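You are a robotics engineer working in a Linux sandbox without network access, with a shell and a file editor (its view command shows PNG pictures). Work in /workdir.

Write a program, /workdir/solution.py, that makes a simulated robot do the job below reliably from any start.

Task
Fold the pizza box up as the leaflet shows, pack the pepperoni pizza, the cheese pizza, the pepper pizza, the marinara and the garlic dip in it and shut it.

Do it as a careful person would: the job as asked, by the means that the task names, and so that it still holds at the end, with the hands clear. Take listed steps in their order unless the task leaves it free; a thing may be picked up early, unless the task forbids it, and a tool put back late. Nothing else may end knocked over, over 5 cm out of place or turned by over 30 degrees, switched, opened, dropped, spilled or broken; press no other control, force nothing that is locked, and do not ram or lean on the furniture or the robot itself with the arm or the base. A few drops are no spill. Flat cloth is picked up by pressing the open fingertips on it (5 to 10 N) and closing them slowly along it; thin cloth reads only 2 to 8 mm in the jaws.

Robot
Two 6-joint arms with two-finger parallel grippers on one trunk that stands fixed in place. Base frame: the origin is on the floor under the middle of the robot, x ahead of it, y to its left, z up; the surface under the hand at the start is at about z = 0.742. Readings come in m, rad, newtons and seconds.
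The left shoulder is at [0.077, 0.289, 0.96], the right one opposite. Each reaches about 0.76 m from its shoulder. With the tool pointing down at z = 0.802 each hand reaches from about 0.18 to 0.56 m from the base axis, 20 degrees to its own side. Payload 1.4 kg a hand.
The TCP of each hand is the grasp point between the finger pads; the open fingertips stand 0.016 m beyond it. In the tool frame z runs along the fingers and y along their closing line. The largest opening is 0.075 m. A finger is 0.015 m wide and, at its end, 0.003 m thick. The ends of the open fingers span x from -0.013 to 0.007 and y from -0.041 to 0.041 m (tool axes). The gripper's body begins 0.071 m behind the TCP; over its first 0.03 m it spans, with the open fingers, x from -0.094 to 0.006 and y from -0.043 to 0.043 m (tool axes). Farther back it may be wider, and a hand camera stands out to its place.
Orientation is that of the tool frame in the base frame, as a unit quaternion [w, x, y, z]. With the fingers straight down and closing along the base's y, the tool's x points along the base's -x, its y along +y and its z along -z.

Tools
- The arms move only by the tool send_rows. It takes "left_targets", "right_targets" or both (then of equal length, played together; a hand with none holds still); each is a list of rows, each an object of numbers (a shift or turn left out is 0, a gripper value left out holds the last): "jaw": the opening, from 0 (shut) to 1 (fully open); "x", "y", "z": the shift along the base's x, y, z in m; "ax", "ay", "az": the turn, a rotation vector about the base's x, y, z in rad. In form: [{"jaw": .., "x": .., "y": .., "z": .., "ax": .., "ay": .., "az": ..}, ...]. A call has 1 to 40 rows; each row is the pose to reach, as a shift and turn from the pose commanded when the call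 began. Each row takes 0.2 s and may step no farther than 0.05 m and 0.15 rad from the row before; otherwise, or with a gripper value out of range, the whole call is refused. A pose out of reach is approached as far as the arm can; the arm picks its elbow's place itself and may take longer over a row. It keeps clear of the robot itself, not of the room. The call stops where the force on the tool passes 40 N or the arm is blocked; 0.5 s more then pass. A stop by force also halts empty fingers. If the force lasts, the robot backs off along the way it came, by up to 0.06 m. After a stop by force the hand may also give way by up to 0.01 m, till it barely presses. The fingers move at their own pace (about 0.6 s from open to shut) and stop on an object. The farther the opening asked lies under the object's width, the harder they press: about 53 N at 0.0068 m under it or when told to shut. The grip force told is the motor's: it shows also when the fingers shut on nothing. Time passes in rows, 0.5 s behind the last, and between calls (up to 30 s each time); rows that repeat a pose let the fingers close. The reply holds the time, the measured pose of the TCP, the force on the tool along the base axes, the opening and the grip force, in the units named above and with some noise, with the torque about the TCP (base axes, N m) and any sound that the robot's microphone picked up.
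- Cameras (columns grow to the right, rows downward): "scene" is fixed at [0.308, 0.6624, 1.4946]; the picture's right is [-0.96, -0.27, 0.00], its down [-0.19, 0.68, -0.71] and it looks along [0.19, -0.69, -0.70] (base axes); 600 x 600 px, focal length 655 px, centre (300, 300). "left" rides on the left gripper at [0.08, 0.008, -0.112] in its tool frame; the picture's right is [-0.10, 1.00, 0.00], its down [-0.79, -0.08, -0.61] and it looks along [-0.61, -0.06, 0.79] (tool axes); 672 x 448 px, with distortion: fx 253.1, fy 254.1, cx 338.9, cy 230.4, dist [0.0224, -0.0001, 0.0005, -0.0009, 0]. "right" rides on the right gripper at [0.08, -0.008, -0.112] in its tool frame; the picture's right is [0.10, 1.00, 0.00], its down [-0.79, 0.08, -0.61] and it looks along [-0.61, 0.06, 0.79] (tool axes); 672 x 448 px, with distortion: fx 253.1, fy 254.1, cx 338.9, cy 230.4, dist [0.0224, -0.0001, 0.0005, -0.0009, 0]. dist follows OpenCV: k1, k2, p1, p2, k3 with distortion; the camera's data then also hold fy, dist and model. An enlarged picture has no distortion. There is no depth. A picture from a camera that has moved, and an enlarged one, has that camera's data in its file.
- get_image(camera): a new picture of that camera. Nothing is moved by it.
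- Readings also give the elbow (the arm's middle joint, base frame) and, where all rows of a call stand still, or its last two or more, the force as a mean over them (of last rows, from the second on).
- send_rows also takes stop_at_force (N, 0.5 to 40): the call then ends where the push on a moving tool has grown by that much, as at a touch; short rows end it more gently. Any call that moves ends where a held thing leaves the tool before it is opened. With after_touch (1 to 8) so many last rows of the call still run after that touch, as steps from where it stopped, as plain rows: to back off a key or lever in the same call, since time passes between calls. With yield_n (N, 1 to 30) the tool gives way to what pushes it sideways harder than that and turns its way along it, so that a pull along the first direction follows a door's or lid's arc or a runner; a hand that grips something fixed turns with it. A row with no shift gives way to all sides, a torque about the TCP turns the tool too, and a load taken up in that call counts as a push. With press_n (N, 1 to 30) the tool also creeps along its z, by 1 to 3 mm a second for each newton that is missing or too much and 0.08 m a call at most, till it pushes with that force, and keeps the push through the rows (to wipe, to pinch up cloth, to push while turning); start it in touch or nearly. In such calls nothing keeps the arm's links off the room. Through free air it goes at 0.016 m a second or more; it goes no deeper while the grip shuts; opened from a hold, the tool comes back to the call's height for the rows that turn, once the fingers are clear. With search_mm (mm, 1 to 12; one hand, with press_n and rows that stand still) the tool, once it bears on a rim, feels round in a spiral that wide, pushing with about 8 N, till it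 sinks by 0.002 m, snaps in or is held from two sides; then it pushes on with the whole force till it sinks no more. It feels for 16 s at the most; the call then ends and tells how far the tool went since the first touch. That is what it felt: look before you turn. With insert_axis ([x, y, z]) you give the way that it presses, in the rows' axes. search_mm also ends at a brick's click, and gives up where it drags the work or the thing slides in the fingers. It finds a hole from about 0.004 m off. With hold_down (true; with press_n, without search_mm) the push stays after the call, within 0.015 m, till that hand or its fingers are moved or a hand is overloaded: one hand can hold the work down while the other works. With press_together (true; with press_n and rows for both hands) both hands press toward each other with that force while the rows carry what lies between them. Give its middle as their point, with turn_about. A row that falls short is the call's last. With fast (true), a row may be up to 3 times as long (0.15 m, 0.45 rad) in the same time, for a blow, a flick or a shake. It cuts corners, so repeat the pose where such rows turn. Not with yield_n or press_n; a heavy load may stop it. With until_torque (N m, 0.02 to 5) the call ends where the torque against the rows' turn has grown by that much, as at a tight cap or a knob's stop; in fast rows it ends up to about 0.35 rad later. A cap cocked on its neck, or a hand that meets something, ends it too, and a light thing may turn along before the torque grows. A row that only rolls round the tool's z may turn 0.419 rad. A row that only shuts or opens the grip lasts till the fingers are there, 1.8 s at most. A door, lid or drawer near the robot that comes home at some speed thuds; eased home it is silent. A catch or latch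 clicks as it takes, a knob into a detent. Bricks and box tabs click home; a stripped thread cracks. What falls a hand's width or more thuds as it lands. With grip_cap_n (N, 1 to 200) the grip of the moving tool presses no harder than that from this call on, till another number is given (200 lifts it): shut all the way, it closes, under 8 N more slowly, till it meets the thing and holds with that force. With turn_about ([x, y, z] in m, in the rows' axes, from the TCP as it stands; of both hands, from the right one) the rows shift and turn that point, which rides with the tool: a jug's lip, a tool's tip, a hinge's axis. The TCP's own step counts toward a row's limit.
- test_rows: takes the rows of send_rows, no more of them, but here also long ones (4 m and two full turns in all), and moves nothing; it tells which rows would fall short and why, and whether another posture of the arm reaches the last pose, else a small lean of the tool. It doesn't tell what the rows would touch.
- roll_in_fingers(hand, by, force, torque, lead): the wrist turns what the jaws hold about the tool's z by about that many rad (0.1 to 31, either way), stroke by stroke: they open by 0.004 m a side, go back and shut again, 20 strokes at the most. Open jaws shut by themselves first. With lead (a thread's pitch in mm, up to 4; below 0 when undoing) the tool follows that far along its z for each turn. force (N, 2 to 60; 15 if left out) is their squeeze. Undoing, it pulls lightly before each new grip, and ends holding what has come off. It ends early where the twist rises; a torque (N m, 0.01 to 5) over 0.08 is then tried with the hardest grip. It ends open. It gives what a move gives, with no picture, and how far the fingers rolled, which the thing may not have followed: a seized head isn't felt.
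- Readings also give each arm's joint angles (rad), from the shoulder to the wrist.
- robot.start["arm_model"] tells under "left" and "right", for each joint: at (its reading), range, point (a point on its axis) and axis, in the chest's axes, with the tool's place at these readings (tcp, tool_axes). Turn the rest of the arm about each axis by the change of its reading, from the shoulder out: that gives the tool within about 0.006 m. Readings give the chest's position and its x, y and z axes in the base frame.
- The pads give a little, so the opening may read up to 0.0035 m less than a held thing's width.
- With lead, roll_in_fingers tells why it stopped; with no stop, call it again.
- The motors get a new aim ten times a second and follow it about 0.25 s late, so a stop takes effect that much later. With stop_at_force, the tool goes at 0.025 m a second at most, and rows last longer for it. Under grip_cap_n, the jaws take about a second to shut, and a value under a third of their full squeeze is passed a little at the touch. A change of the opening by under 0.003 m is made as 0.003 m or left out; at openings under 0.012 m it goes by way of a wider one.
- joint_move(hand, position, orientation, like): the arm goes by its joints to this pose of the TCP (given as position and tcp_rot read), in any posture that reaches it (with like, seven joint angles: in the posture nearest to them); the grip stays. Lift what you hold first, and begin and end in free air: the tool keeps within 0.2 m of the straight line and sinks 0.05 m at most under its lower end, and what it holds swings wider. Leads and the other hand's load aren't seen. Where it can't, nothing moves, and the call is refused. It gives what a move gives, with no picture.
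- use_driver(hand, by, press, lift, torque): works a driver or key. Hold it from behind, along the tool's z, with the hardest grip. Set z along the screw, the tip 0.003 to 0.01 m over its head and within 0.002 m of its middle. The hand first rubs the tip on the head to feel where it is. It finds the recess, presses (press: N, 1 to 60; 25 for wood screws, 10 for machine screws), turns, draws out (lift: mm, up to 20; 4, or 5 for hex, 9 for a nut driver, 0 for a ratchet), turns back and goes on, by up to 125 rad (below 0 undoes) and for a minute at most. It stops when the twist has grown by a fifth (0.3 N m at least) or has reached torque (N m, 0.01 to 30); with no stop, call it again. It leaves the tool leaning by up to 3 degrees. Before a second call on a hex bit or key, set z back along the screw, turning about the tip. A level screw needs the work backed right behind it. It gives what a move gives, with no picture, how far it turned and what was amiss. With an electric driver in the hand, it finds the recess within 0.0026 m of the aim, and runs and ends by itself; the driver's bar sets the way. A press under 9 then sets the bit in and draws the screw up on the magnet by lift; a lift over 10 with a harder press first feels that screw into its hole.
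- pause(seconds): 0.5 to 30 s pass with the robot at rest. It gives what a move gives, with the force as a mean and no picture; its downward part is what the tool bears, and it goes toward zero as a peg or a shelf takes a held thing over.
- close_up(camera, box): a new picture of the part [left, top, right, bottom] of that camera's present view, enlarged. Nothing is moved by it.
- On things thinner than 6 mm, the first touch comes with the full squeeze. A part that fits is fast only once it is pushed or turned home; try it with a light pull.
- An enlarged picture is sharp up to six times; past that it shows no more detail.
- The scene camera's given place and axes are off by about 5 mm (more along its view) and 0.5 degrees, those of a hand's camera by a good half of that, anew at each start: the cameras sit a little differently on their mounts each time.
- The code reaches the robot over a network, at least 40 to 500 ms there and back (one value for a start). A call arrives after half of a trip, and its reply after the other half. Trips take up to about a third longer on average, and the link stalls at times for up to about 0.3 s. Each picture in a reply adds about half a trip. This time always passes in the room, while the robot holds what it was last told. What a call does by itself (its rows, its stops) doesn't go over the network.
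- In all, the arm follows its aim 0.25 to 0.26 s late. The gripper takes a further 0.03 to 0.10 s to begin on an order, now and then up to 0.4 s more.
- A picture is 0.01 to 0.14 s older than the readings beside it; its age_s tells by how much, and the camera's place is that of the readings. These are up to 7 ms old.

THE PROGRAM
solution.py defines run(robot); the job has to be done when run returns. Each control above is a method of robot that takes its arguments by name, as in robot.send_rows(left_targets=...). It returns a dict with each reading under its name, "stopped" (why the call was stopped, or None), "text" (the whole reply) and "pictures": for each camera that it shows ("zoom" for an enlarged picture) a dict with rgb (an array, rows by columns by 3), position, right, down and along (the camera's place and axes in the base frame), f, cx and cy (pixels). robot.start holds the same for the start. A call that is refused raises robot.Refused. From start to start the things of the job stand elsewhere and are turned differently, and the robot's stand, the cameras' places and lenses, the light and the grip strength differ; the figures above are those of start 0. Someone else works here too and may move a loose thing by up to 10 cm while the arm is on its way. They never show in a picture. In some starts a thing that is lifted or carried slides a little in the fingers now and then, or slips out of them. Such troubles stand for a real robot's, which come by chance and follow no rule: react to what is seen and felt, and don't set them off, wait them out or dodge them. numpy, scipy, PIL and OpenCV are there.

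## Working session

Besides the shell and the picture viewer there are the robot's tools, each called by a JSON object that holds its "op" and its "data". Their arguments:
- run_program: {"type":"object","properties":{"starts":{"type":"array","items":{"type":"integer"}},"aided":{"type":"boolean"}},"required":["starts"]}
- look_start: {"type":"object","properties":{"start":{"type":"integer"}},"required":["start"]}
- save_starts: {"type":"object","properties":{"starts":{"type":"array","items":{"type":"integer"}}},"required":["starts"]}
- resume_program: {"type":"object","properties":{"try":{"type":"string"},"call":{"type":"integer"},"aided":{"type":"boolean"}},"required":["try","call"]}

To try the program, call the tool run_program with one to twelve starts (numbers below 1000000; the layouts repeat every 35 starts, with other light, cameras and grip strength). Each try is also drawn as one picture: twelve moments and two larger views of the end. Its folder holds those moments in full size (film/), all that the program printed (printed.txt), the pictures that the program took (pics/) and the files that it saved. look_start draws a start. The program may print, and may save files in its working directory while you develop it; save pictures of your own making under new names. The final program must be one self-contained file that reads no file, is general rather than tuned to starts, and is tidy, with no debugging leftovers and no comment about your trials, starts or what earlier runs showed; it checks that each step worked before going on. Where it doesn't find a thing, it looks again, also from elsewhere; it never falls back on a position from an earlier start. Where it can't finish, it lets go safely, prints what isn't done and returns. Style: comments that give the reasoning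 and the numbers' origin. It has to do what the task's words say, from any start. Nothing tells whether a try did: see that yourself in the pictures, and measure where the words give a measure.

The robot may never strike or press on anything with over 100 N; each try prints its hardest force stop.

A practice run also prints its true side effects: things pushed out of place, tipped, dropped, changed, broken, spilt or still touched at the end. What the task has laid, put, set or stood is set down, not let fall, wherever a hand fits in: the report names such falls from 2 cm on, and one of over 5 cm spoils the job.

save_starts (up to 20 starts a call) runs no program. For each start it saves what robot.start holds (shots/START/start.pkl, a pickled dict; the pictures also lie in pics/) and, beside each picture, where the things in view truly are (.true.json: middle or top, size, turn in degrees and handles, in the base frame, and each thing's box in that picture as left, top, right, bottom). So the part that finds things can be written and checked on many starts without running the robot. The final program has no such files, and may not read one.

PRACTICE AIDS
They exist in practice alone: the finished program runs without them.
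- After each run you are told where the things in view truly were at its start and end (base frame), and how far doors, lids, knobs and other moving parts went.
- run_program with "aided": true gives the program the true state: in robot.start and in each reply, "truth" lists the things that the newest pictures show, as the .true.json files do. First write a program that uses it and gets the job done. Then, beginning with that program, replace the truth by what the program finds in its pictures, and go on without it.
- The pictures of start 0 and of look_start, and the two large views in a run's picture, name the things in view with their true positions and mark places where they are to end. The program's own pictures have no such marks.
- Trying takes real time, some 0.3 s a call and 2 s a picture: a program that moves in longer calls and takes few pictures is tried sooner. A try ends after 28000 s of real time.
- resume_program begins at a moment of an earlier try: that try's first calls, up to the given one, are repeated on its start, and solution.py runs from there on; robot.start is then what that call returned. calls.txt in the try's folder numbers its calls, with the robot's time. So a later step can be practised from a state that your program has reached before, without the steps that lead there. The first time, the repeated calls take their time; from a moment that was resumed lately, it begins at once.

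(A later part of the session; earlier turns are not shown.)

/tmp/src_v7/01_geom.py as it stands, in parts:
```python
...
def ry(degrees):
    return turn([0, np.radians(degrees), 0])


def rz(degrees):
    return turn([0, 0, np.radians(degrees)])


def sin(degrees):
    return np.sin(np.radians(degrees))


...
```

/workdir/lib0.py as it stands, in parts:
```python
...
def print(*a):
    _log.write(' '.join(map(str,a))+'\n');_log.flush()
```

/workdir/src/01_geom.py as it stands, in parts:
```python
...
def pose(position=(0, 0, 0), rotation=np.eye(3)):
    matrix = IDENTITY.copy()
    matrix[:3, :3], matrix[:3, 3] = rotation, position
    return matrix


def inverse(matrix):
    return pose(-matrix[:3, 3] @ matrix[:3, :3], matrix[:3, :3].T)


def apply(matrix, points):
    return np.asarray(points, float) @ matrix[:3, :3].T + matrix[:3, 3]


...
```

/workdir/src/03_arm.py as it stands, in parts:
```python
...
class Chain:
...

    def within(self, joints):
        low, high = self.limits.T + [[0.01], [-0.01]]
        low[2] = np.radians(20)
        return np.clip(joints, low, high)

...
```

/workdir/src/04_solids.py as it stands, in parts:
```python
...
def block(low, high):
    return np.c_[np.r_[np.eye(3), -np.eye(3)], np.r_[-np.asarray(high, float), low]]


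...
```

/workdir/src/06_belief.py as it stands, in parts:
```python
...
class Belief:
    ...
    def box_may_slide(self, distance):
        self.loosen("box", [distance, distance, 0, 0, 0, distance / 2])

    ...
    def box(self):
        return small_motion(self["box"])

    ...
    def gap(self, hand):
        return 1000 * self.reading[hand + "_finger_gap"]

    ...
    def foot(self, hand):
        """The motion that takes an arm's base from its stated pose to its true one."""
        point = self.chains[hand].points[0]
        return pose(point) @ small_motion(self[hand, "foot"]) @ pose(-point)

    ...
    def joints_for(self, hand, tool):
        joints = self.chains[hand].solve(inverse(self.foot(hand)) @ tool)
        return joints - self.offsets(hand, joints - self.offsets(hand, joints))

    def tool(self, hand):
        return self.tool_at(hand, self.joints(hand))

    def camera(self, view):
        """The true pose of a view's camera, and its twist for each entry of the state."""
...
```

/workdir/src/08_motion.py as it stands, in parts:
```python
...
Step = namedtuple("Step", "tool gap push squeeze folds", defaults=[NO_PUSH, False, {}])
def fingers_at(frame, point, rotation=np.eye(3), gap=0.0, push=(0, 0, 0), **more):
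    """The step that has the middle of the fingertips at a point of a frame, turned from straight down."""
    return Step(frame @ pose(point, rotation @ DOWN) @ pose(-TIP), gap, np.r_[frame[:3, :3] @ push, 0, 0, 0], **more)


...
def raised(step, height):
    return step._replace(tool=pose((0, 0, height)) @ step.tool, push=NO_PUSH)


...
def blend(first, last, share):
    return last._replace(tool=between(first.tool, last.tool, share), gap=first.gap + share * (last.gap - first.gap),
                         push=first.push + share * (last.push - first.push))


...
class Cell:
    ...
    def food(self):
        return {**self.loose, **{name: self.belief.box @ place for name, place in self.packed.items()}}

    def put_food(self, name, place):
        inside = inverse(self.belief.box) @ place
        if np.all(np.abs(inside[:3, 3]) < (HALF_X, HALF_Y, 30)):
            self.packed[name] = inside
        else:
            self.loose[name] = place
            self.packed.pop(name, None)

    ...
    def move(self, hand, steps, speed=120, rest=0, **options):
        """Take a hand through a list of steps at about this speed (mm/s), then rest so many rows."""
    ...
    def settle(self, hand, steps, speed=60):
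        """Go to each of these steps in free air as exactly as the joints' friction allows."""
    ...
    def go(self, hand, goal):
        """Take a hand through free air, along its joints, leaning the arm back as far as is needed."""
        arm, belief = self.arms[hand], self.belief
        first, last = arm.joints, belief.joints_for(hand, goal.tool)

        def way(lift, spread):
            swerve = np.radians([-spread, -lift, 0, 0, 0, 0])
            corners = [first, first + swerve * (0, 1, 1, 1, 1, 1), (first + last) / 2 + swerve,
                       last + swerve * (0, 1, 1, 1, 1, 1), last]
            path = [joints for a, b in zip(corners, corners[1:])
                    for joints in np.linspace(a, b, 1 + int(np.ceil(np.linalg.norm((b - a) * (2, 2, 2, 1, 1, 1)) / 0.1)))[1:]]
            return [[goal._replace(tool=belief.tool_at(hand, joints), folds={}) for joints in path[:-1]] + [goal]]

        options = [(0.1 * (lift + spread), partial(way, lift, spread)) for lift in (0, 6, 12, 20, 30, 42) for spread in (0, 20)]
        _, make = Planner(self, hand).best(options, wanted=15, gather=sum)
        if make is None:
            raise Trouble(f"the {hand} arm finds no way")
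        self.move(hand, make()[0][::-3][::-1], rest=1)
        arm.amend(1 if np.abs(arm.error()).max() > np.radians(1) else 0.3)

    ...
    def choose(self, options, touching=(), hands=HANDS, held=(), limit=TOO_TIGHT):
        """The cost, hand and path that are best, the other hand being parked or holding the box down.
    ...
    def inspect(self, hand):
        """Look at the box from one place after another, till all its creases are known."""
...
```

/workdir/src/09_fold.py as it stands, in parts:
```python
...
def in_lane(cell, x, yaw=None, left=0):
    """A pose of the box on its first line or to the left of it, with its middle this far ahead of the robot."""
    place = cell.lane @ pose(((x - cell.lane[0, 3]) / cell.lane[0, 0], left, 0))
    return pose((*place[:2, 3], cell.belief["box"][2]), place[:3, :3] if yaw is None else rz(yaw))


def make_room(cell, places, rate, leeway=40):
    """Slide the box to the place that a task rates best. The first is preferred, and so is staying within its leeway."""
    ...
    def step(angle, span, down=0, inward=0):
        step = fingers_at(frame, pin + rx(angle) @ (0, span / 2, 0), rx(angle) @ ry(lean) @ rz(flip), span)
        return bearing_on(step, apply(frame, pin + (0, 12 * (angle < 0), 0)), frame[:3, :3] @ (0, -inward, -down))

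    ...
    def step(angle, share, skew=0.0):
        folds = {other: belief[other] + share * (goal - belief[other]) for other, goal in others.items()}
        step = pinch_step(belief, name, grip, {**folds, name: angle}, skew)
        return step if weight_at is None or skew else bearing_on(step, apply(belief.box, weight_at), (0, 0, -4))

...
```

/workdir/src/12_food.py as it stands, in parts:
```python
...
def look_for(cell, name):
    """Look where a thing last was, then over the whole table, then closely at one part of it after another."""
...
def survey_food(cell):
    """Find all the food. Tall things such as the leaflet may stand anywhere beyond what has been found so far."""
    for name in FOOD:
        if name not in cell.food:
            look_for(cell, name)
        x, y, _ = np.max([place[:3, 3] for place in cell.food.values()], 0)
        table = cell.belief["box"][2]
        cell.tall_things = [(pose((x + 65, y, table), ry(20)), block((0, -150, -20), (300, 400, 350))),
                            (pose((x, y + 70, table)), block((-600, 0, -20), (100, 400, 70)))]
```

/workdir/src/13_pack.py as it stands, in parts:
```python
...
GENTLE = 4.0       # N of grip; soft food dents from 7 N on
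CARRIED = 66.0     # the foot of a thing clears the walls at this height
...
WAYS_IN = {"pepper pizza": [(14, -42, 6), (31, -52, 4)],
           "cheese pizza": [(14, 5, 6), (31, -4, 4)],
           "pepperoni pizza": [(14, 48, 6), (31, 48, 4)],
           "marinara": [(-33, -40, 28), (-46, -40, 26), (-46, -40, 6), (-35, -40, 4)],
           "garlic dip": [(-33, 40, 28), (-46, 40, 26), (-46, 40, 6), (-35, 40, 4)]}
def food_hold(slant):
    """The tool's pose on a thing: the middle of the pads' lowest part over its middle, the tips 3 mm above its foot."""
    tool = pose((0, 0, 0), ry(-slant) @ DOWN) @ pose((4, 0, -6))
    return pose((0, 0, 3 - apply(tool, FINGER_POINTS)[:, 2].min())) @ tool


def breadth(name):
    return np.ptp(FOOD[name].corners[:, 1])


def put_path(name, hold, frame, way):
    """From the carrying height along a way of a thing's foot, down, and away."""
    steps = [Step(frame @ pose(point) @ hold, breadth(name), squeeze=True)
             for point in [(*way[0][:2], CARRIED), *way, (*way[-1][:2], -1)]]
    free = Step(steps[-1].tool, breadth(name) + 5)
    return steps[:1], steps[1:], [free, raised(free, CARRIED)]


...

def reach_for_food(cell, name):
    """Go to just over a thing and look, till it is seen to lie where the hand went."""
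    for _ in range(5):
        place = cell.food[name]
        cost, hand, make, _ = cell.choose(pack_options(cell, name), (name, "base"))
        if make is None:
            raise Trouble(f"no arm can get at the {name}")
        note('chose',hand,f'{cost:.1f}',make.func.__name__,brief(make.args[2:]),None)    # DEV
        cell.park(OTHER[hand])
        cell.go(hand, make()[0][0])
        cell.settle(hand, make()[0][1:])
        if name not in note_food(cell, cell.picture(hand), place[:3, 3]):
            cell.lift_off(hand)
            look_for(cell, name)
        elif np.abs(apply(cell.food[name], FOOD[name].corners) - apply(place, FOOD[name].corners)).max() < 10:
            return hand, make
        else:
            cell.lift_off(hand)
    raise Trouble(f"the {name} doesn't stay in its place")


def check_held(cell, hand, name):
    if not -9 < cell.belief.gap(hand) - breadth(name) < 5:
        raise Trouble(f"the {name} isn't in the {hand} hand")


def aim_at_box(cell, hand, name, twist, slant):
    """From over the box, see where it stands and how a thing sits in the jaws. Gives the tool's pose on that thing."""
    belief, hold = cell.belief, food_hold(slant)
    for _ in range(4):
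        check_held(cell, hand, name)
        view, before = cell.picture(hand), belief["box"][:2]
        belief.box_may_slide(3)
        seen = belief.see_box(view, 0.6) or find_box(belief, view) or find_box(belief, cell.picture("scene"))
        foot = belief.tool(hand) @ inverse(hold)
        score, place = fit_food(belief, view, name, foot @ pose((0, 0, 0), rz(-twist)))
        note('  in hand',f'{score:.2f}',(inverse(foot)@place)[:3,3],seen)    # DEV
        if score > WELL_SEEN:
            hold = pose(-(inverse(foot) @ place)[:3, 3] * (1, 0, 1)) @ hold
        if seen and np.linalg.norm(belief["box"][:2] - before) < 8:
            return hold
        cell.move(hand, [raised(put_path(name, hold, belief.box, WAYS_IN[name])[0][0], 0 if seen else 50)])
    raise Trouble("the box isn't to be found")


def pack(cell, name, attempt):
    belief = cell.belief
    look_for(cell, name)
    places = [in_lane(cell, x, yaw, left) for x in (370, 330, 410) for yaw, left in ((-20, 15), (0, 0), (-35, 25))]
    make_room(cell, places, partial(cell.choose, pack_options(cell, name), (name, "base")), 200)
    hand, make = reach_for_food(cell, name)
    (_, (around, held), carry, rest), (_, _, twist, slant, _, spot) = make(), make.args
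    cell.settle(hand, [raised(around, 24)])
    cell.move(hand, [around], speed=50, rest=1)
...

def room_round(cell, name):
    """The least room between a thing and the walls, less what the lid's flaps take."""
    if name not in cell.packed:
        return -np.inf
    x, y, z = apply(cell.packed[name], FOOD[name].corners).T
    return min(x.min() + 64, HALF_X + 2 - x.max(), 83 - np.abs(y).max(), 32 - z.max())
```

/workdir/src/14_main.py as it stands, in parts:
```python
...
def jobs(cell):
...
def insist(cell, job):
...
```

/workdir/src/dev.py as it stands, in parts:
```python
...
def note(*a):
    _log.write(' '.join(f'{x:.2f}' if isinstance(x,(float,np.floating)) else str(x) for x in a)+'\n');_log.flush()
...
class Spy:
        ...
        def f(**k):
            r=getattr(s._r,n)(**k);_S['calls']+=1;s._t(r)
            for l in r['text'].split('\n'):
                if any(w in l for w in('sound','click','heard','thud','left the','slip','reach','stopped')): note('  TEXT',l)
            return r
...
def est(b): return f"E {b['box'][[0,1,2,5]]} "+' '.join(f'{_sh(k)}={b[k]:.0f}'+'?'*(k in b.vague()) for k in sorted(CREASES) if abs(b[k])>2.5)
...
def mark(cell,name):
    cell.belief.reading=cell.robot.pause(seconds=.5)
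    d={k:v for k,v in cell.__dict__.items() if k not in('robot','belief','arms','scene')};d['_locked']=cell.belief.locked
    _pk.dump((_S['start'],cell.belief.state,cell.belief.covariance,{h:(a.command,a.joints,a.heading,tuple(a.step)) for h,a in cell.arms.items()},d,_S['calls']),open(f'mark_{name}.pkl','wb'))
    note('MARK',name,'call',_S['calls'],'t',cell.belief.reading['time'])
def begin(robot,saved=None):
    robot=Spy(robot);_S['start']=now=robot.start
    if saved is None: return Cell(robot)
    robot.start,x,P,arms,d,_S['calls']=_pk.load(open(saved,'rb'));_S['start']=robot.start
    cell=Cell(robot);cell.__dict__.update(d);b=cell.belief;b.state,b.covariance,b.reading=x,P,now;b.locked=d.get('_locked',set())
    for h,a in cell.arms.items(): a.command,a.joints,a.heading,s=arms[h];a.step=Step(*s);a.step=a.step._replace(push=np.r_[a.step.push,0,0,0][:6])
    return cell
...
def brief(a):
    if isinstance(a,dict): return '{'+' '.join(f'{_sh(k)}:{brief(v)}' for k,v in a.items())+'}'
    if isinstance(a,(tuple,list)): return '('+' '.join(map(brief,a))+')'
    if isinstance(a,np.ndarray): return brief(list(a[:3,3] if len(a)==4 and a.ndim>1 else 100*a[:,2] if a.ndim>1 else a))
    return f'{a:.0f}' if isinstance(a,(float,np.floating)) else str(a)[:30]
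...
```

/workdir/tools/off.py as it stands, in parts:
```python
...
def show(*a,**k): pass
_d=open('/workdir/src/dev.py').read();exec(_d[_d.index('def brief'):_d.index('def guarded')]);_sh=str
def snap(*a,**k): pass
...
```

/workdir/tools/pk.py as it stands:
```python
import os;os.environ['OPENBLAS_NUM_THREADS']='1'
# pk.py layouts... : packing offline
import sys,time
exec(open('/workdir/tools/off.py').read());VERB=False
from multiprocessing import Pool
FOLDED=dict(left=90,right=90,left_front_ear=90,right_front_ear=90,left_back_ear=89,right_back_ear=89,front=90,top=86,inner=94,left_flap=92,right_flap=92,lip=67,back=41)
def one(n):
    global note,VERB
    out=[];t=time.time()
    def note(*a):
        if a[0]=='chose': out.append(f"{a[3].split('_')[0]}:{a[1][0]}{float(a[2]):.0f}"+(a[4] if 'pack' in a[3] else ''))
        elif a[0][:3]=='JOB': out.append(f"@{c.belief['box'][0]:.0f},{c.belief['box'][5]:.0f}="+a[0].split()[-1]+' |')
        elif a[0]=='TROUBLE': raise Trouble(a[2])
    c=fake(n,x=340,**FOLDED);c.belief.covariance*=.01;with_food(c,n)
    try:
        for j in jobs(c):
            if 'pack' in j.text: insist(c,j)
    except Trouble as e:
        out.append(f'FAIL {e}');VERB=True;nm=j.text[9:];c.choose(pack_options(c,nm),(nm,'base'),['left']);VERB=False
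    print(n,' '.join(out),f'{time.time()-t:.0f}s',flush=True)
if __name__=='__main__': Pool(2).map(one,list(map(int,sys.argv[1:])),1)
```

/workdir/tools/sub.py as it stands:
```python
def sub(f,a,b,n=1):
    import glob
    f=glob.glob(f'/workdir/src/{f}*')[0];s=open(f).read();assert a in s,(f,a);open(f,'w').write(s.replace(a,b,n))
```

View /workdir/v/m.png

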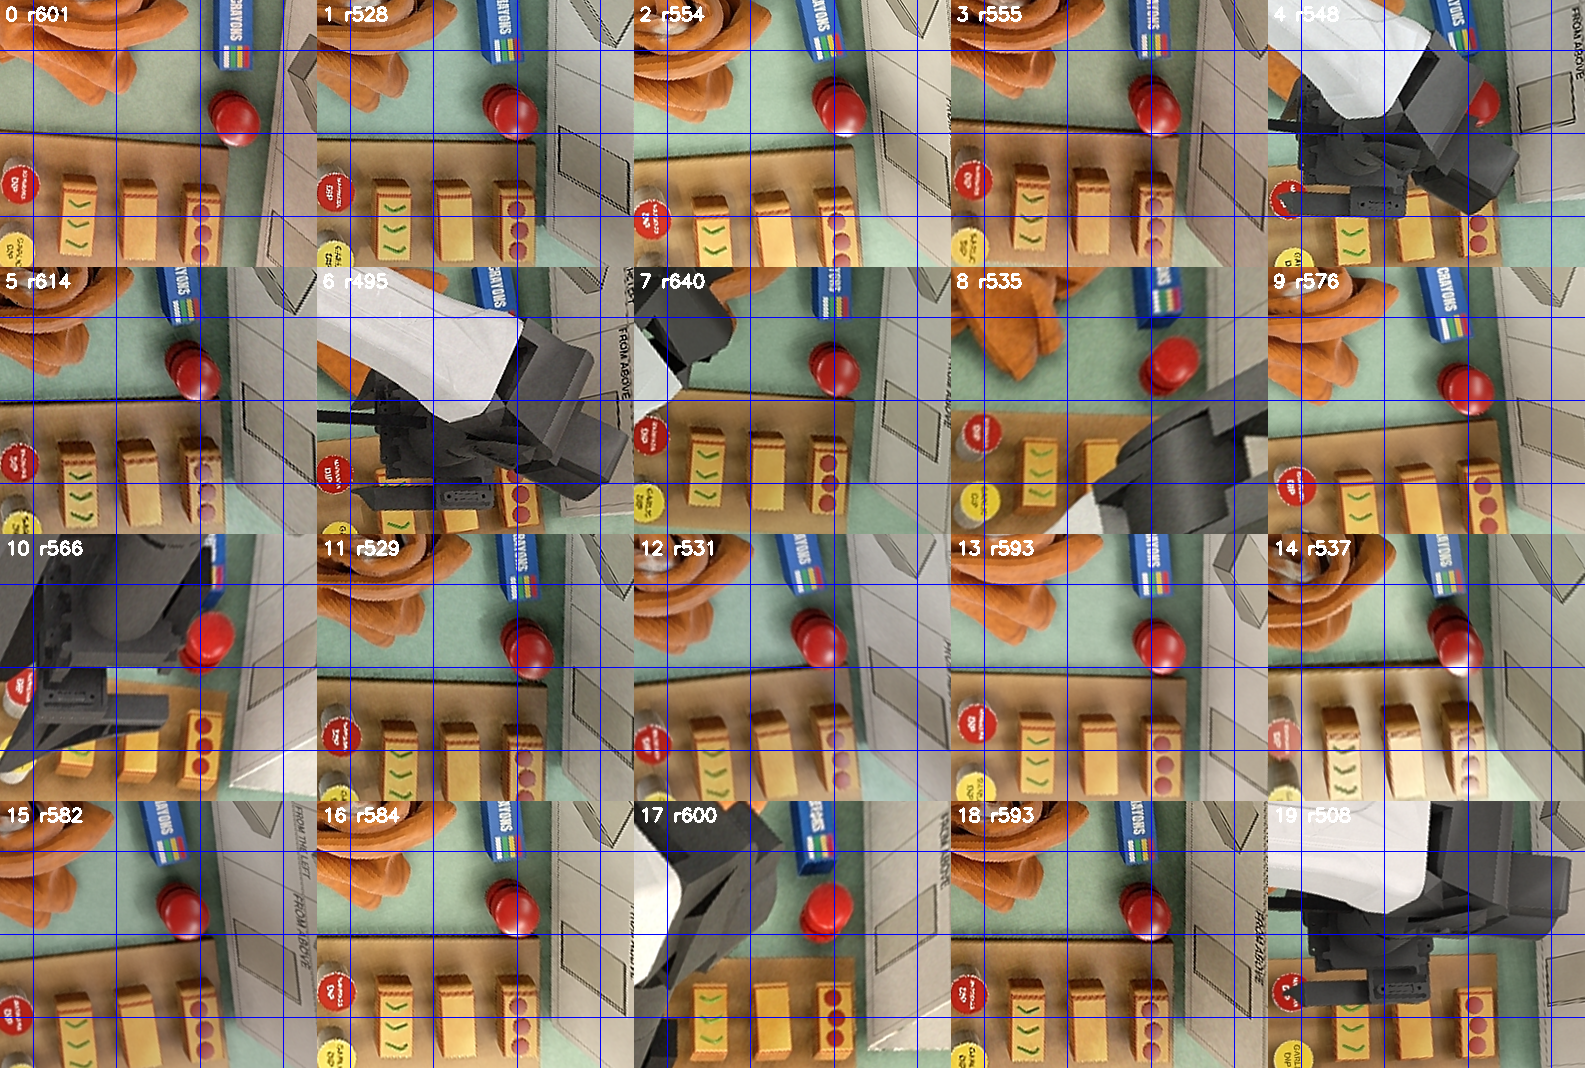

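```bash
cd /workdir && cat > /tmp/e.py <<'E'
exec(open('/workdir/tools/sub.py').read())
sub('12','''        cell.tall_things = [(pose((x + 65, y, table), ry(20)), block((0, -150, -20), (300, 400, 350))),
                            (pose((x, y + 70, table)), block((-600, 0, -20), (100, 400, 70)))]
''','''        cell.tall_things = [(pose((x + 55, y, table), ry(20)), block((0, -150, -20), (300, 400, 350)))]
        cell.tall_things += [(pose((x, y, table)), block((-600, left, -20), (100, 500, height))) for left, height in ((55, 38), (145, 75))]
''')
s=open('src/13_pack.py').read()
a=s.index('def put_path');b=s.index('def reach_for_food')
s=s[:a]+'''def put_path(belief, name, hold):
    """From over the box into a thing's place, and away."""
    way = WAYS_IN[name]
    steps = [Step(belief.box @ pose(point) @ hold, breadth(name), squeeze=True)
             for point in [(*way[0][:2], CARRIED), *way, (*way[-1][:2], -1)]]
    free = Step(steps[-1].tool, breadth(name) + 5)
    return steps[:1], steps[1:], [free, raised(free, CARRIED)]


def pack_path(cell, name, twist, slant, askew):
    """Take a thing as far as where it nudges its neighbours. Where the hand comes askew, the jaws turn it."""
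    hold = food_hold(slant)
    held = Step(cell.food[name] @ pose((0, 0, 0), rz(twist + askew)) @ hold, breadth(name), squeeze=True)
    around = Step(held.tool, breadth(name) + (8 if name in cell.packed else 20 + abs(askew) / 3))
    over, down, _ = put_path(cell.belief, name, hold)
    lifted = raised(held, over[0].tool[2, 3] - held.tool[2, 3])
    carry = [blend(lifted, over[0], share) for share in (0, 0.25, 0.5, 0.75, 1)]
    return [raised(around, 60), raised(around, 26)], [around, held], carry, down[:-2]


def pack_options(cell, name):
    turns = itertools.product((0, 180), (0, -12, 12)) if FOOD[name] is PIZZA else itertools.product(range(0, 360, 20), [0])
    return [(abs(askew) / 2 + abs(slant - 15) / 8, partial(pack_path, cell, name, twist, slant, askew))
            for (twist, askew), slant in itertools.product(turns, (-8, 0, 8, 15, 25, 35))]


def rake_path(cell, name, twist, lean, heading, distance):
    """The flat of the shut fingers comes down behind a thing and draws it along."""
    frame = cell.food[name] @ pose((0, 0, 0), rz(twist))
    behind, drawn = (fingers_at(frame, (breadth(name) / 2 + 16 - way, -3 * sin(heading), 6), ry(-lean) @ rz(heading))
                     for way in (0, distance))
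    return [raised(behind, 60), raised(behind, 24)], [behind, drawn], [raised(blend(behind, drawn, 1 - 20 / distance), 8), raised(drawn, 60)]


'''+s[b:]
s=s.replace('def reach_for_food(cell, name):','def reach_for_food(cell, name, options):').replace('cell.choose(pack_options(cell, name), (name, "base"))','cell.choose(options, (name, "base"))')
s=s.replace('put_path(name, hold, belief.box, WAYS_IN[name])','put_path(belief, name, hold)')
a=s.index('def pack(cell');b=s.index('def room_round')
s=s[:a]+'''def draw_nearer(cell, name):
    """The jaws get round a thing up to about 550 mm from an arm's foot; a leaning finger reaches 120 mm farther."""
    distance = min(np.linalg.norm((cell.food[name][:3, 3] - arm.chain.points[0])[:2]) for arm in cell.arms.values())
    if distance > 550:
        twists = (90, -90) if FOOD[name] is PIZZA else range(0, 360, 30)
        options = [(lean / 8, partial(rake_path, cell, name, twist, lean, heading, distance - 500))
                   for twist, lean, heading in itertools.product(twists, (22, 30, 38, 45), (90, -90))]
        hand, make = reach_for_food(cell, name, options)
        near, draw, leave = make()
        cell.settle(hand, near[1:])
        cell.move(hand, draw + leave, speed=40)
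        cell.put_food(name, pose(draw[1].tool[:3, 3] - draw[0].tool[:3, 3]) @ cell.food[name])
        look_for(cell, name)


def pack(cell, name, attempt):
    belief, options = cell.belief, pack_options(cell, name)
    look_for(cell, name)
    draw_nearer(cell, name)
    places = [in_lane(cell, x, yaw, left) for x in (370, 330, 410) for yaw, left in ((-20, 15), (0, 0), (-35, 25))]
    make_room(cell, places, partial(cell.choose, options, (name, "base")), 200)
    hand, make = reach_for_food(cell, name, options)
    (near, (around, held), carry, _), (twist, slant) = make(), make.args[2:4]
    cell.settle(hand, near[1:])
    cell.move(hand, [around], speed=50, rest=1)
    show(cell,hand,'around')    # DEV
    cell.move(hand, [held], rest=8, grip_cap_n=GENTLE)
    show(cell,hand,'held');snap(cell,cam=hand)    # DEV
    check_held(cell, hand, name)
    cell.move(hand, carry, speed=80, rest=1)
    try:
        hold = aim_at_box(cell, hand, name, twist, slant)
    except Trouble:
        if belief.gap(hand) > 20:    # still held: take it back
            cell.move(hand, carry[::-1] + [held], speed=80)
        raise
    over, down, leave = put_path(belief, name, hold)
    cell.settle(hand, over)
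    check_held(cell, hand, name)
    cell.move(hand, down, speed=40, rest=2)
    show(cell,hand,'down')    # DEV
    cell.move(hand, leave[:1], rest=4)
    cell.move(hand, leave[1:], speed=50)
    cell.put_food(name, down[-1].tool @ inverse(hold) @ pose((0, 0, 0), rz(-twist)))
    belief.box_may_slide(4)
    look_for(cell, name)


'''+s[b:]
open('src/13_pack.py','w').write(s)
s=open('tools/pk.py').read().replace("if 'pack' in a[3] else","if 'slide' not in a[3] else");open('tools/pk.py','w').write(s)
open('tools/off.py','a').write("Cell.close_up=lambda *a:print('CLOSE UP')\n")
E
python3 /tmp/e.py; python3 tools/pk.py $(seq 0 19)
```

```text
CLOSE UP
CLOSE UP
Trouble when trying to pack the pepperoni pizza: the left arm finds no way
  no: left (pepperoni pizza 0 35 12) room -8(J3@0) trunk 23@8 other 78@8 card 4@9 clutter 14@2 /10
  no: left (pepperoni pizza 0 35 0) room -14(J3@0) trunk 23@8 other 78@8 card 4@9 clutter 14@2 /10
  no: left (pepperoni pizza 0 25 12) room -14(J3@0) trunk 35@9 other 77@8 card 6@9 clutter 14@2 /10
0 pack:r0(180 15 0) @340,-6=4 | pack:l2(0 35 0) @340,-6=4 | rake:l5(90 38 -90 101) FAIL the left arm finds no way 1s
1 pack:r1(180 25 0) @340,-3=4 | pack:l1(0 25 0) @340,-3=4 | pack:l1(0 25 0) @340,-3=4 | pack:r7(40 -8 0) @340,-3=7 | pack:l2(0 0 0) @340,-3=6 | 2s
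2 pack:r0(180 15 0) @340,3=4 | pack:l2(0 35 0) @340,3=4 | rake:l4(90 30 -90 54) pack:l0(0 15 0) @340,3=4 | pack:r2(40 0 0) @340,3=7 | pack:r2(20 0 0) @340,3=7 | 2s
CLOSE UP
CLOSE UP
Trouble when trying to pack the pepperoni pizza: the left arm finds no way
  > room 11(J3@0) trunk 15@8 other 78@8 card 4@9 clutter 14@2 /10 cost 3
4 pack:r1(180 15 0) @340,3=4 | pack:l5(0 35 0) @340,3=4 | pack:l3(0 35 0) FAIL the left arm finds no way 1s
3 pack:l1(0 25 0) @340,1=4 | pack:l0(0 15 0) @340,1=4 | rake:l3(90 22 90 55) pack:l0(0 15 0) @340,1=5 | pack:l4(0 8 0) @340,1=6 | pack:l2(0 0 0) @340,1=6 | 1s
CLOSE UP
CLOSE UP
5 pack:l3(0 35 0) @340,13=5 | slide:l1 pack:l3(0 35 0) @367,-20=4 | rake:l4(90 30 90 114) pack:l0(0 15 0) @367,-20=4 | pack:l1(0 8 0) @367,-20=6 | pack:l1(0 8 0) @367,-20=6 | 1s
CLOSE UP
CLOSE UP
Trouble when trying to pack the cheese pizza: the left arm finds no way
  > room 8(J3@0) trunk 20@8 other 103@8 card 10@9 clutter 14@2 /10 cost 10
7 pack:l1(0 25 0) @340,-15=4 | rake:l3(90 22 90 70) FAIL the left arm finds no way 0s
6 pack:l1(0 25 0) @340,-7=4 | pack:l0(0 15 0) @340,-7=4 | pack:l0(0 15 0) @340,-7=4 | slide:l1 pack:l1(0 8 0) @372,-20=6 | pack:l1(0 8 0) @372,-20=6 | 1s
9 pack:l0(0 15 0) @340,-7=4 | pack:l0(0 15 0) @340,-7=4 | rake:l3(90 22 90 76) pack:l0(0 15 0) @340,-7=4 | pack:l2(60 0 0) @340,-7=6 | pack:l2(0 8 0) @340,-7=7 | 1s
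8 pack:r0(180 15 0) @340,-10=4 | pack:r1(180 25 0) @340,-10=4 | pack:l1(0 25 0) @340,-10=4 | pack:r2(40 0 0) @340,-10=7 | pack:r1(40 8 0) @340,-10=7 | 2s
CLOSE UP
CLOSE UP
Trouble when trying to pack the cheese pizza: the left arm finds no way
  > room 18(J3@8) trunk 48@9 other 136@8 card 10@9 clutter 14@2 /10 cost 0
11 pack:l0(0 15 0) @340,-6=4 | pack:l0(0 15 0) FAIL the left arm finds no way 0s
10 pack:r1(180 25 0) @340,-4=4 | pack:l1(0 25 0) @340,-4=4 | rake:l3(90 22 90 66) pack:l0(0 15 0) @340,-4=4 | pack:r6(40 -8 0) @340,-4=7 | pack:l2(0 0 0) @340,-4=7 | 2s
12 pack:l0(0 15 0) @340,-7=4 | pack:l0(0 15 0) @340,-7=4 | pack:l4(0 35 0) @340,-7=4 | pack:l2(0 0 0) @340,-7=6 | pack:l2(0 0 0) @340,-7=7 | 1s
13 pack:l1(0 25 0) @340,-10=4 | pack:l1(0 25 0) @340,-10=4 | rake:l4(90 30 90 93) pack:l0(0 15 0) @340,-10=4 | slide:l1 pack:l1(0 8 0) @373,-20=6 | pack:l1(0 8 0) @373,-20=6 | 1s
Trouble when trying to pack the cheese pizza: a path is out of the left arm's reach
  > room 6(J3@8) trunk 18@8 other 36@8 card 6@2 clutter 14@2 /10 cost 7
15 pack:r2(180 35 0) @340,3=4 | pack:l7(0 35 0) FAIL a path is out of the left arm's reach 0s
14 pack:r3(180 25 0) @340,14=4 | pack:l2(0 35 0) @340,14=4 | pack:l5(0 25 0) @340,14=4 | pack:r11(260 -8 0) @340,14=7 | pack:l2(0 0 0) @340,14=6 | 2s
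16 pack:l1(0 25 0) @340,-3=5 | pack:l0(0 15 0) @340,-3=4 | rake:l3(90 22 90 83) pack:l0(0 15 0) @340,-3=5 | pack:l6(180 8 0) @340,-3=6 | pack:l2(0 0 0) @340,-3=6 | 2s
17 pack:l0(0 15 0) @340,4=4 | pack:l11(0 35 0) @340,4=4 | rake:l4(90 30 90 100) pack:l0(0 15 0) @340,4=4 | pack:l2(0 0 0) @340,4=7 | pack:l2(0 0 0) @340,4=6 | 2s
18 pack:r0(180 15 0) @340,-3=4 | slide:r1 pack:l2(0 35 0) @371,-20=4 | rake:l5(90 38 -90 93) pack:l1(0 25 0) @371,-20=4 | pack:r1(40 8 0) @371,-20=7 | pack:r1(40 8 0) @371,-20=7 | 2s
19 pack:l0(0 15 0) @340,6=4 | pack:l0(0 15 0) @340,6=4 | pack:l0(0 15 0) @340,6=4 | pack:l2(0 0 0) @340,6=7 | pack:l2(0 0 0) @340,6=6 | 1s
```

```bash
cd /workdir && cat > /tmp/e.py <<'E'
exec(open('/workdir/tools/sub.py').read())
sub('13','''    """Take a thing as far as where it nudges its neighbours. Where the hand comes askew, the jaws turn it."""''','''    """Take a thing into the box. Where the hand comes askew, the jaws turn it.

    In the last steps the fingers are meant to nudge the neighbours, so these are rated with narrower jaws.
    """''')
sub('13','over, down, _ = put_path(cell.belief','over, down, leave = put_path(cell.belief')
sub('13','carry, down[:-2]','carry, down[:-2] + [step._replace(gap=20) for step in down[-2:] + leave]')
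sub('03','''    def within(self, joints):
        low, high = self.limits.T + [[0.01], [-0.01]]
        low[2] = np.radians(20)
''','''    def within(self, joints, margin=0.01, elbow=20):
        low, high = self.limits.T + [[margin], [-margin]]
        low[2] = np.radians(elbow)
''')
sub('08','first, last = arm.joints, belief.joints_for(hand, goal.tool)','first, last = arm.chain.within(arm.joints, 0.03, 27), belief.joints_for(hand, goal.tool)')
E
python3 /tmp/e.py; python3 tools/pk.py 0 4 7 11 15 5
```

```text
0 pack:r0(180 15 0) @340,-6=4 | slide:r1 pack:r2(180 35 0) @372,-20=4 | rake:l5(90 38 -90 101) pack:r1(180 25 0) @372,-20=4 | pack:r1(40 8 0) @372,-20=7 | pack:r1(40 8 0) @372,-20=7 | 2s
4 pack:r1(180 15 0) @340,3=4 | pack:r8(180 35 -12) @340,3=4 | pack:l3(0 35 0) @340,3=4 | pack:r3(40 0 0) @340,3=7 | pack:r3(40 0 0) @340,3=7 | 2s
11 pack:l1(0 25 0) @340,-6=4 | pack:l0(0 15 0) @340,-6=4 | pack:l4(0 35 0) @340,-6=4 | pack:l4(40 0 0) @340,-6=7 | pack:l2(0 8 0) @340,-6=7 | 2s
7 pack:l4(0 35 0) @340,-15=4 | rake:l3(90 22 90 70) pack:l1(0 25 0) @340,-15=4 | rake:l5(90 38 90 140) pack:l0(0 15 0) @340,-15=4 | slide:r1 pack:l2(0 8 0) @376,-35=6 | pack:l1(0 8 0) @376,-35=6 | 2s
5 slide:l1 pack:l1(0 15 0) @364,-35=4 | pack:l3(0 35 0) @364,-35=5 | rake:l4(90 30 90 114) pack:l0(0 15 0) @364,-35=5 | pack:l1(0 8 0) @364,-35=6 | pack:l1(0 8 0) @364,-35=6 | 1s
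15 pack:r2(180 35 0) @340,3=4 | slide:r1 pack:l2(0 35 0) @369,-20=5 | rake:l5(90 38 -90 82) pack:l1(0 25 0) @369,-20=4 | pack:r5(140 15 0) @369,-20=7 | pack:r1(20 8 0) @369,-20=7 | 2s
```

```bash
cd /workdir && cat > /tmp/e.py <<'E'
exec(open('/workdir/tools/sub.py').read())
sub('13','def draw_nearer(cell, name):','def draw_nearer(cell, name, farthest):')
sub('13','''    """The jaws get round a thing up to about 550 mm from an arm's foot; a leaning finger reaches 120 mm farther."""
''','''    """Bring a thing within this distance of an arm's foot. A leaning finger reaches 120 mm farther than the jaws."""
''')
sub('13','if distance > 550:','if distance > farthest:')
sub('13','distance - 500))','distance - farthest + 50))')
sub('13','    draw_nearer(cell, name)\n','    draw_nearer(cell, name, 550 if attempt < 2 else 510)\n')
open('src/dev.py','a').write('''
F={'rough':0}
def tell_food(n,fits): F[n]=fits
def keep(cell,view):
    b=cell.belief
    pre=(b.state.copy(),b.covariance.copy(),{k:v for k,v in b.reading.items() if k!='pictures'})
    _pk.dump((pre,{k:v for k,v in view.__dict__.items() if k!='tree'},_S['truth'],{k:v for k,v in _S['start'].items() if k!='pictures'}),open(f"food_{_S['calls']:03}_{view.camera}.pkl",'wb'))
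_nf=note_food
def note_food(cell,view,*a):
    keep(cell,view);r=_nf(cell,view,*a);T=_S['truth'];out=[];cv2.imwrite(f"food_{_S['calls']:03}.jpg",view.rgb[...,::-1])
    for n in sorted(r):
        s=n[:7].strip()+'%.2f'%max(f[0] for f in F[n])
        if n in T:
            c=np.array(T[n]['centre'])*1000-(0,0,T[n]['size'][2]*500);d=cell.food[n][:3,3]-c
            if n in cell.packed and 'pizza box' in T:
                t=T['pizza box'];q=apply(inverse(pose(np.array(t['centre'])*1000,rz(t['yaw']+90))),c);d=cell.packed[n][:3,3]-q
                if np.abs(q-_S.get(n,0)).max()>2: s+=f"@{brief(q)}y{T[n]['yaw']-t['yaw']-90:.0f}";_S[n]=q
            if np.abs(d).max()>3.5: s+='d'+brief(d)
        out.append(s)
    note(f"  food {_S['calls']}{view.camera[0]}",*out);return r
''')
E
python3 /tmp/e.py; cat > exp.py <<'E'
@guarded
def run(robot):
    cell=begin(robot,'/workdir/m.pkl');b=cell.belief
    cell.lane=pose((381,-158,b['box'][2]),rz(-4));note(est(b))
    cell.inspect('left');survey_food(cell)
    for i,job in list(enumerate(jobs(cell)))[11:16]:
        insist(cell,job);mark(cell,str(i+1))
E
./mk; python3 -c "
import pickle;d=pickle.load(open('/workdir/m.pkl','rb'));print(d[4].keys(),d[5])"; ls runs | tail -22; cat last; cat tools/lg
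```

```text
dict_keys(['clicks', 'lane', '_locked']) 500
060_start10
061_start10
062_start10
063_start10
064_start10
065_start10
066_start10
067_start10
068_start10
069_start10
070_start10
071_start10
072_start12
072_start2
073_start1
073_start3
073_start4
073_start6
074_start0
074_start16
074_start5
074_start7
#!/bin/bash
# last [cols scale glob...] : prints the newest run's log and makes v/m.png
cd /workdir; d=$(ls -dt runs/* | head -1); echo $d; grep -v "^out of reach" $d/log.txt | cut -c1-200 | head -${N:-70}; grep -c "^out of reach" $d/log.txt; cat $d/printed.txt; rm -f v/m.png
if [ -n "$1" ]; then c=$1; s=$2; shift 2; python3 tools/mont.py v/m.png $c $s $(for g in "$@"; do ls $d/$g; done); fi
#!/bin/bash
# lg dir from to : the log between two marks, without the routine lines
awk -v a="MARK $2 " -v b="MARK $3 " 'index($0,b){exit} f{print} index($0,a){f=1}' /workdir/runs/$1/log.txt | grep -v "^out of" | grep -v "${V:-XXX}" | sed -e 's/  */ /g' -e 's/\[ /[/g' | cut -c1-${W:-170}
```

{"op": "resume_program", "data": {"try": "069_start10", "call": 500, "aided": true}}

```text
start 10: the program ran to its end; ended at 2269 s after 290 calls; force stops 0; side effects: none; picture: runs/075_start10/film.png
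truly, at the start (base frame, m): pizza box middle [0.381, -0.158, 0.737], turned -94.0 degrees; pepperoni pizza middle [0.582, 0.08, 0.753], turned -96.0 degrees; pizza box inside top [0.383, -0.158, 0.738], turned -94.0 degrees; cheese pizza middle [0.509, 0.088, 0.753], turned -94.0 degrees; pepper pizza middle [0.435, 0.096, 0.753], turned -97.0 degrees; marinara middle [0.368, 0.144, 0.754], turned -96.0 degrees; garlic dip middle [0.359, 0.065, 0.754], turned -96.0 degrees; orange t-shirt middle [0.399, 0.347, 0.762], its own corners (two of the hem, then the upper outer ends) [[0.416, 0.289, 0.741], [0.373, 0.32, 0.737], [0.434, 0.352, 0.736], [0.254, 0.362, 0.742]], the middle of its top edge [0.366, 0.391, 0.737], 20% lying open; pizza box left front ear middle [0.286, -0.036, 0.737], turned to -0.0 degrees (shut 90.0, open 0.0); pizza box wall top middle [0.252, -0.15, 0.737], turned to -0.0 degrees (shut 90.0, open 0.0); pizza box front wall middle [0.28, -0.152, 0.737], turned to -0.0 degrees (shut 90.0, open 0.0); pizza box inner wall middle [0.225, -0.148, 0.737], turned to 0.0 degrees (shut 90.0, open 0.0); wooden serving board middle [0.468, 0.093, 0.739], turned -96.0 degrees; pizza box left side middle [0.388, -0.042, 0.737], turned to 0.0 degrees (shut 90.0, open 0.0); pizza box right front ear middle [0.271, -0.268, 0.737], turned to -0.0 degrees (shut 90.0, open 0.0); yo-yo middle [0.592, 0.209, 0.751], turned -96.0 degrees
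truly, at the end (base frame, m): pizza box middle [0.375, -0.131, 0.737], turned -126.0 degrees; pepperoni pizza middle [0.428, -0.113, 0.748], turned -35.0 degrees; pizza box inside top [0.377, -0.132, 0.738], turned -126.0 degrees; cheese pizza middle [0.395, -0.152, 0.748], turned -36.0 degrees; pepper pizza middle [0.367, -0.193, 0.748], turned 144.0 degrees; marinara middle [0.323, -0.143, 0.749], turned -62.0 degrees; folded orange t-shirt middle [0.282, -0.418, 0.766], turned -99.0 degrees; pizza box right lid wing middle [0.449, -0.293, 0.832], turned to 91.7 degrees (shut 90.0, open 0.0); folded orange t-shirt middle [0.28, -0.427, 0.746], turned -100.0 degrees; pizza box left lid wing middle [0.551, -0.154, 0.832], turned to 92.3 degrees (shut 90.0, open 0.0); pizza box lid flap middle [0.537, -0.25, 0.882], turned to 90.7 degrees (shut 90.0, open 0.0); pizza box wall top middle [0.316, -0.088, 0.786], turned to 86.1 degrees (shut 90.0, open 0.0); pizza box lid middle [0.509, -0.23, 0.817], turned to 10.5 degrees (shut 90.0, open 0.0); pizza box left side middle [0.43, -0.057, 0.761], turned to 89.0 degrees (shut 90.0, open 0.0); pizza box left back ear middle [0.475, -0.124, 0.762], turned to 84.3 degrees (shut 90.0, open 0.0); pizza box inner wall middle [0.319, -0.09, 0.762], turned to 93.0 degrees (shut 90.0, open 0.0)
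truly, parts that move: pizza box left front ear turns from 90 (shut) to 0 (open) degrees: -0 at the start, -47.9 to 127 on the way, 89.6 at the end; pizza box wall top turns from 90 (shut) to 0 (open) degrees: -0 at the start, -0.3 to 87.6 on the way, 86.1 at the end; pizza box front wall turns from 90 (shut) to 0 (open) degrees: -0 at the start, -0.5 to 90.7 on the way, 89.4 at the end; pizza box inner wall turns from 90 (shut) to 0 (open) degrees: 0 at the start, 0 to 155 on the way, 93 at the end; pizza box left side turns from 90 (shut) to 0 (open) degrees: 0 at the start, 0 to 153.1 on the way, 89 at the end; pizza box right front ear turns from 90 (shut) to 0 (open) degrees: -0 at the start, -39.7 to 136.8 on the way, 89.6 at the end; pizza box right side turns from 90 (shut) to 0 (open) degrees: 0 at the start, 0 to 150.9 on the way, 89.1 at the end; pizza box right back ear turns from 90 (shut) to 0 (open) degrees: 0 at the start, -40.2 to 128.3 on the way, 84.4 at the end
Trouble when trying to pack the pepperoni pizza: the pepperoni pizza doesn't stay in its place
Trouble when trying to pack the pepperoni pizza: the pepperoni pizza doesn't stay in its place
Trouble when trying to pack the pepperoni pizza: the pepperoni pizza doesn't stay in its place
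Trouble when trying to pack the garlic dip: no arm can get at the garlic dip
Trouble when trying to pack the garlic dip: no arm can get at the garlic dip
Trouble when trying to pack the garlic dip: no arm can get at the garlic dip
Trouble when trying to pack the garlic dip: no arm can get at the garlic dip
Trouble when trying to pack the garlic dip: no arm can get at the garlic dip
```

```bash
cd /workdir; grep -v "^out of" runs/075_start10/log.txt | sed -e 's/  */ /g' -e 's/\[ /[/g' | cut -c1-170 | head -150
```

```text
E [408.5 -159.5 737.3 32.8] back=38 front=91 inner=97 L=88 lbe=82 lf=92 lfe=90 lid=12 lip=92 R=88 rbe=84 rf=92 rfe=90 top=83
 look 503_left q=0.87 E dbox=[-3.1 0.5 0.3 -0.3] T L=89 lbe=85 lf=92 lid=11 lip=91 rf=92 rfe=90 box=(412 -160 737 y33 t0)
 look 505_left q=0.79 T front=89 top=86
 food 505l cheese0.92 garlic0.95d(-2 4 5) marinar0.96 pepper0.95d(-2 4 3)
 look 507_left q=0.81 
 food 507l cheese0.92d(-2 4 2) garlic0.95d(-2 4 5) marinar0.96 pepper0.94d(-2 4 3)
 food 508s
 food 510l cheese0.94 pepper0.96
 food 511s
 look 513_left q=0.66/0.75 LOST 
 food 513l peppero0.91d(-0 7 3)
 look 515_left q=0.80 
 food 515l cheese0.93d(-1 4 1) garlic0.96 marinar0.96d(-2 4 -1) pepper0.95d(-2 4 2)
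chose right 1.2 pack_path (180 25 0) None
 food 519r cheese0.93d(-2 4 3) garlic0.95d(0 1 4) pepper0.92d(-1 5 3)
#521 around r tip [160.2 205.3 17.6] err [-0.2 0.4 3. ] rot [0.1 -0.1 0.2] F [1. -0.4 0.4] gap 62.2/0 T back=36
#522 held r tip [159.4 205.1 13.3] err [-1. 0.3 -1.3] rot [0.1 0. 0.2] F [-0.1 0.1 2.2] gap 36.9/5 
 snap 523 
 look 525_right q=0.88 E inner=97(93) T inner=93 lbe=84 lfe=90 R=89 rbe=84 box=(417 -163 737 y29 t0)
 in hand 0.61 [-11.3 -3. 2.5] True
#529 down r tip [30.1 -51.2 6.9] err [-0.6 0.8 2.6] rot [0.1 -0.1 0.5] F [-1.9 0.7 2.7] gap 36.9/5 
 look 534_left q=0.75/0.75back,lid E inner=97(93) T box=(417 -164 737 y29 t0)
 food 534l pepper0.94@(28 -51 2)y-180d(1 2 4)
JOB pack the pepper pizza #0 -> 7
MARK 12 call 535 t 1681.40
 look 537_left q=0.76 
 food 537l cheese0.94d(-1 4 1) peppero0.85d(-1 4 2)
chose right 1.2 slide_path (left (35 50 -15 0 23 0) (372 -132 737)) None
 look 540_right q=0.89 E inner=97(93) 
#544 work [0. 0. 0.] r tip [79.3 50.1 29.5] err [2.5 -0.2 2.2] rot [-0.5 -0.7 0.2] F [-1.3 -1. 0.1] gap 2.1/53 T box=(373 -132 737 y-34 t0)
 look 547_right q=0.89 E dbox=[0.4 3.4 0.1 -0.2] 
chose left 1.2 pack_path (0 25 0) None
 food 551l cheese0.80
#553 around l tip [-13.1 253.9 12.8] err [-0.2 -0.5 1.5] rot [-0. -0.2 -0.3] F [-0.5 -0.6 0.5] gap 62.5/0 
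#554 held l tip [-13.9 253.9 11.7] err [-1. -0.6 0.4] rot [-0.1 -0.2 -0.4] F [-0.6 0.3 0.1] gap 38.2/3 
 snap 555 
 look 557_left q=0.84/0.84back,lid E inner=97(93) 
 in hand 0.58 [4.5 -0.8 -3. ] True
#559 down l tip [29.9 -4.3 7.3] err [-0.8 -0.3 3. ] rot [-0.1 -0.1 -0.2] F [-0.7 2. 2.5] gap 38.2/2 
 look 563_left q=0.83/0.83back,lid E inner=97(93) 
 food 563l cheese0.94@(27 -3 2)y-1 pepper0.95@(27 -55 2)y181d(1 0 4)
JOB pack the cheese pizza #0 -> 7
MARK 13 call 564 t 1751.40
 food 566l peppero0.88d(-0 5 3)
chose left 2.8 rake_path (90 22 90 64) None
 food 573l
 food 576l peppero0.88d(-1 5 3)
chose left 2.8 rake_path (90 22 90 64) None
 food 580l
 food 583l peppero0.88d(-1 6 3)
chose left 2.8 rake_path (90 22 90 64) None
 food 587l peppero0.77d(-2 -1 8)
 look 591_left q=0.81/0.81back,lid 
 food 591l peppero0.89d(-2 5 2)
chose left 1.4 pack_path (0 25 0) None
 food 594l
 food 597l peppero0.93d(-1 5 2)
chose left 1.4 pack_path (0 25 0) None
 food 600l
 food 603l peppero0.93d(-1 5 2)
chose left 1.4 pack_path (0 25 0) None
 food 606l
 food 609l peppero0.93d(-1 5 2)
chose left 1.4 pack_path (0 25 0) None
 food 612l
 food 615l peppero0.93d(-1 5 2)
chose left 1.4 pack_path (0 25 0) None
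 food 618l
 food 621l peppero0.93d(-1 5 2)
TROUBLE pack the pepperoni pizza the pepperoni pizza doesn't stay in its place
 look 623_left q=0.88 E dbox=[-2.3 2.9 -0.1 -0.4] T lid=10
JOB pack the pepperoni pizza #0 -> -inf
 food 625l peppero0.93d(-2 5 2)
chose left 1.4 pack_path (0 25 0) None
 food 632l
 food 635l peppero0.93d(-2 5 3)
chose left 1.4 pack_path (0 25 0) None
 food 638l
 food 641l peppero0.93d(-2 5 2)
chose left 1.4 pack_path (0 25 0) None
 food 645l
 food 648l peppero0.93d(-1 5 2)
chose left 1.4 pack_path (0 25 0) None
 food 653l
 food 656l peppero0.93d(-1 5 2)
chose left 1.4 pack_path (0 25 0) None
 food 659l
 food 662l peppero0.93d(-1 5 2)
TROUBLE pack the pepperoni pizza the pepperoni pizza doesn't stay in its place
JOB pack the pepperoni pizza #1 -> -inf
 food 667l peppero0.93d(-2 5 3)
chose left 2.8 rake_path (90 22 90 53) None
 food 670l
 food 673l peppero0.93d(-2 5 2)
chose left 2.8 rake_path (90 22 90 53) None
 food 676l
 food 679l peppero0.93d(-2 5 2)
chose left 2.8 rake_path (90 22 90 53) None
 food 682l
 food 685l peppero0.93d(-2 5 3)
chose left 2.8 rake_path (90 22 90 53) None
 food 688l
 food 691l peppero0.93d(-2 5 2)
chose left 2.8 rake_path (90 22 90 53) None
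 food 694l
 food 697l peppero0.93d(-2 5 2)
TROUBLE pack the pepperoni pizza the pepperoni pizza doesn't stay in its place
JOB pack the pepperoni pizza #2 -> -inf
 food 701l peppero0.93d(-2 5 2)
chose left 2.8 rake_path (90 22 90 53) None
 food 704l
 food 707l peppero0.93d(-2 5 2)
chose left 2.8 rake_path (90 22 90 53) None
 food 710l peppero0.71d(-4 -1 7)
 food 714l peppero0.92d(-2 4 2)
chose left 1.4 pack_path (0 25 0) None
 food 717l garlic0.90d(4 9 4) marinar0.96d(-0 5 2)
 food 720l peppero0.93
chose left 1.4 pack_path (0 25 0) None
 food 723l garlic0.89d(4 8 4) marinar0.96d(-0 4 1) peppero0.71d(-1 14 -2)
chose left 1.4 pack_path (0 25 0) None
 food 727l garlic0.88d(5 9 5) marinar0.96d(-1 4 1)
 food 730l peppero0.93
chose left 1.4 pack_path (0 25 0) None
 food 733l garlic0.86d(4 7 5) marinar0.96 peppero0.70d(-2 12 -2)
#735 around l tip [-33. 258. 11.] err [-0.2 0.1 1.5] rot [-0.2 0.1 -0.1] F [-0.3 -0.1 1.1] gap 62.5/0 
#736 held l tip [-33.4 257.9 9. ] err [-0.6 0. -0.4] rot [-0.2 -0.2 0. ] F [0.8 0.6 2.5] gap 38.4/3 
 snap 737 
 look 739_left q=0.84/0.84lbe E inner=97(93) 
 in hand 0.36 [5. -0.5 -3.2] True
#743 down l tip [29.3 49.7 6.6] err [-1.4 1.7 2.2] rot [0.2 -0.2 0.1] F [-1.3 1.1 -0.2] gap 38.4/3 T box=(377 -132 737 y-36 t0)
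 look 747_left q=0.84/0.84back,lid E inner=97(93) dbox=[0.5 3.9 -0. 0.1] T box=(376 -132 737 y-36 t0)
 food 747l cheese0.94d(-0 -1 4) pepper0.96 peppero0.91@(32 47 2)y1d(-1 -1 4)
JOB pack the pepperoni pizza #3 -> 4
MARK 14 call 748 t 2161.50
 look 750_left q=0.80/0.80back,lid 
 food 750l garlic0.94d(-2 5 5) marinar0.96
chose left 4.1 pack_path (0 15 0) None
 food 753l garlic0.90d(-3 9 4) marinar0.95d(-3 4 1)
#756 around l tip [-171.7 218.5 12.7] err [0.1 -0.6 1. ] rot [0.2 0. 0.1] F [-1. -0.1 -0.1] gap 66.0/0 
#757 held l tip [-172.9 218.2 11.2] err [-1.1 -0.8 -0.5] rot [0.2 0. 0.1] F [0.3 -0.7 -0.6] gap 44.2/6 
 snap 758 
 look 760_left q=0.87 E inner=97(93) 
 in hand 0.96 [-0.5 0.1 0.9] True
#762 down l tip [-37.8 -38.4 7.1] err [-1.1 1.6 4.6] rot [0.4 0.2 -0.1] F [-1.3 2. 2.4] gap 44.2/6 T box=(375 -131 737 y-36 t0)
 look 766_left q=0.90 E inner=97(93) 
 food 766l cheese0.89@(29 -5 2)y0d(-11 -2 9) marinar0.96@(-35 -40 2)y-26 pepper0.96@(30 -55 2)y180 peppero0.76
JOB pack the marinara #0 -> 7
MARK 15 call 767 t 2200.90
 look 769_left q=0.86 E inner=97(93) 
```

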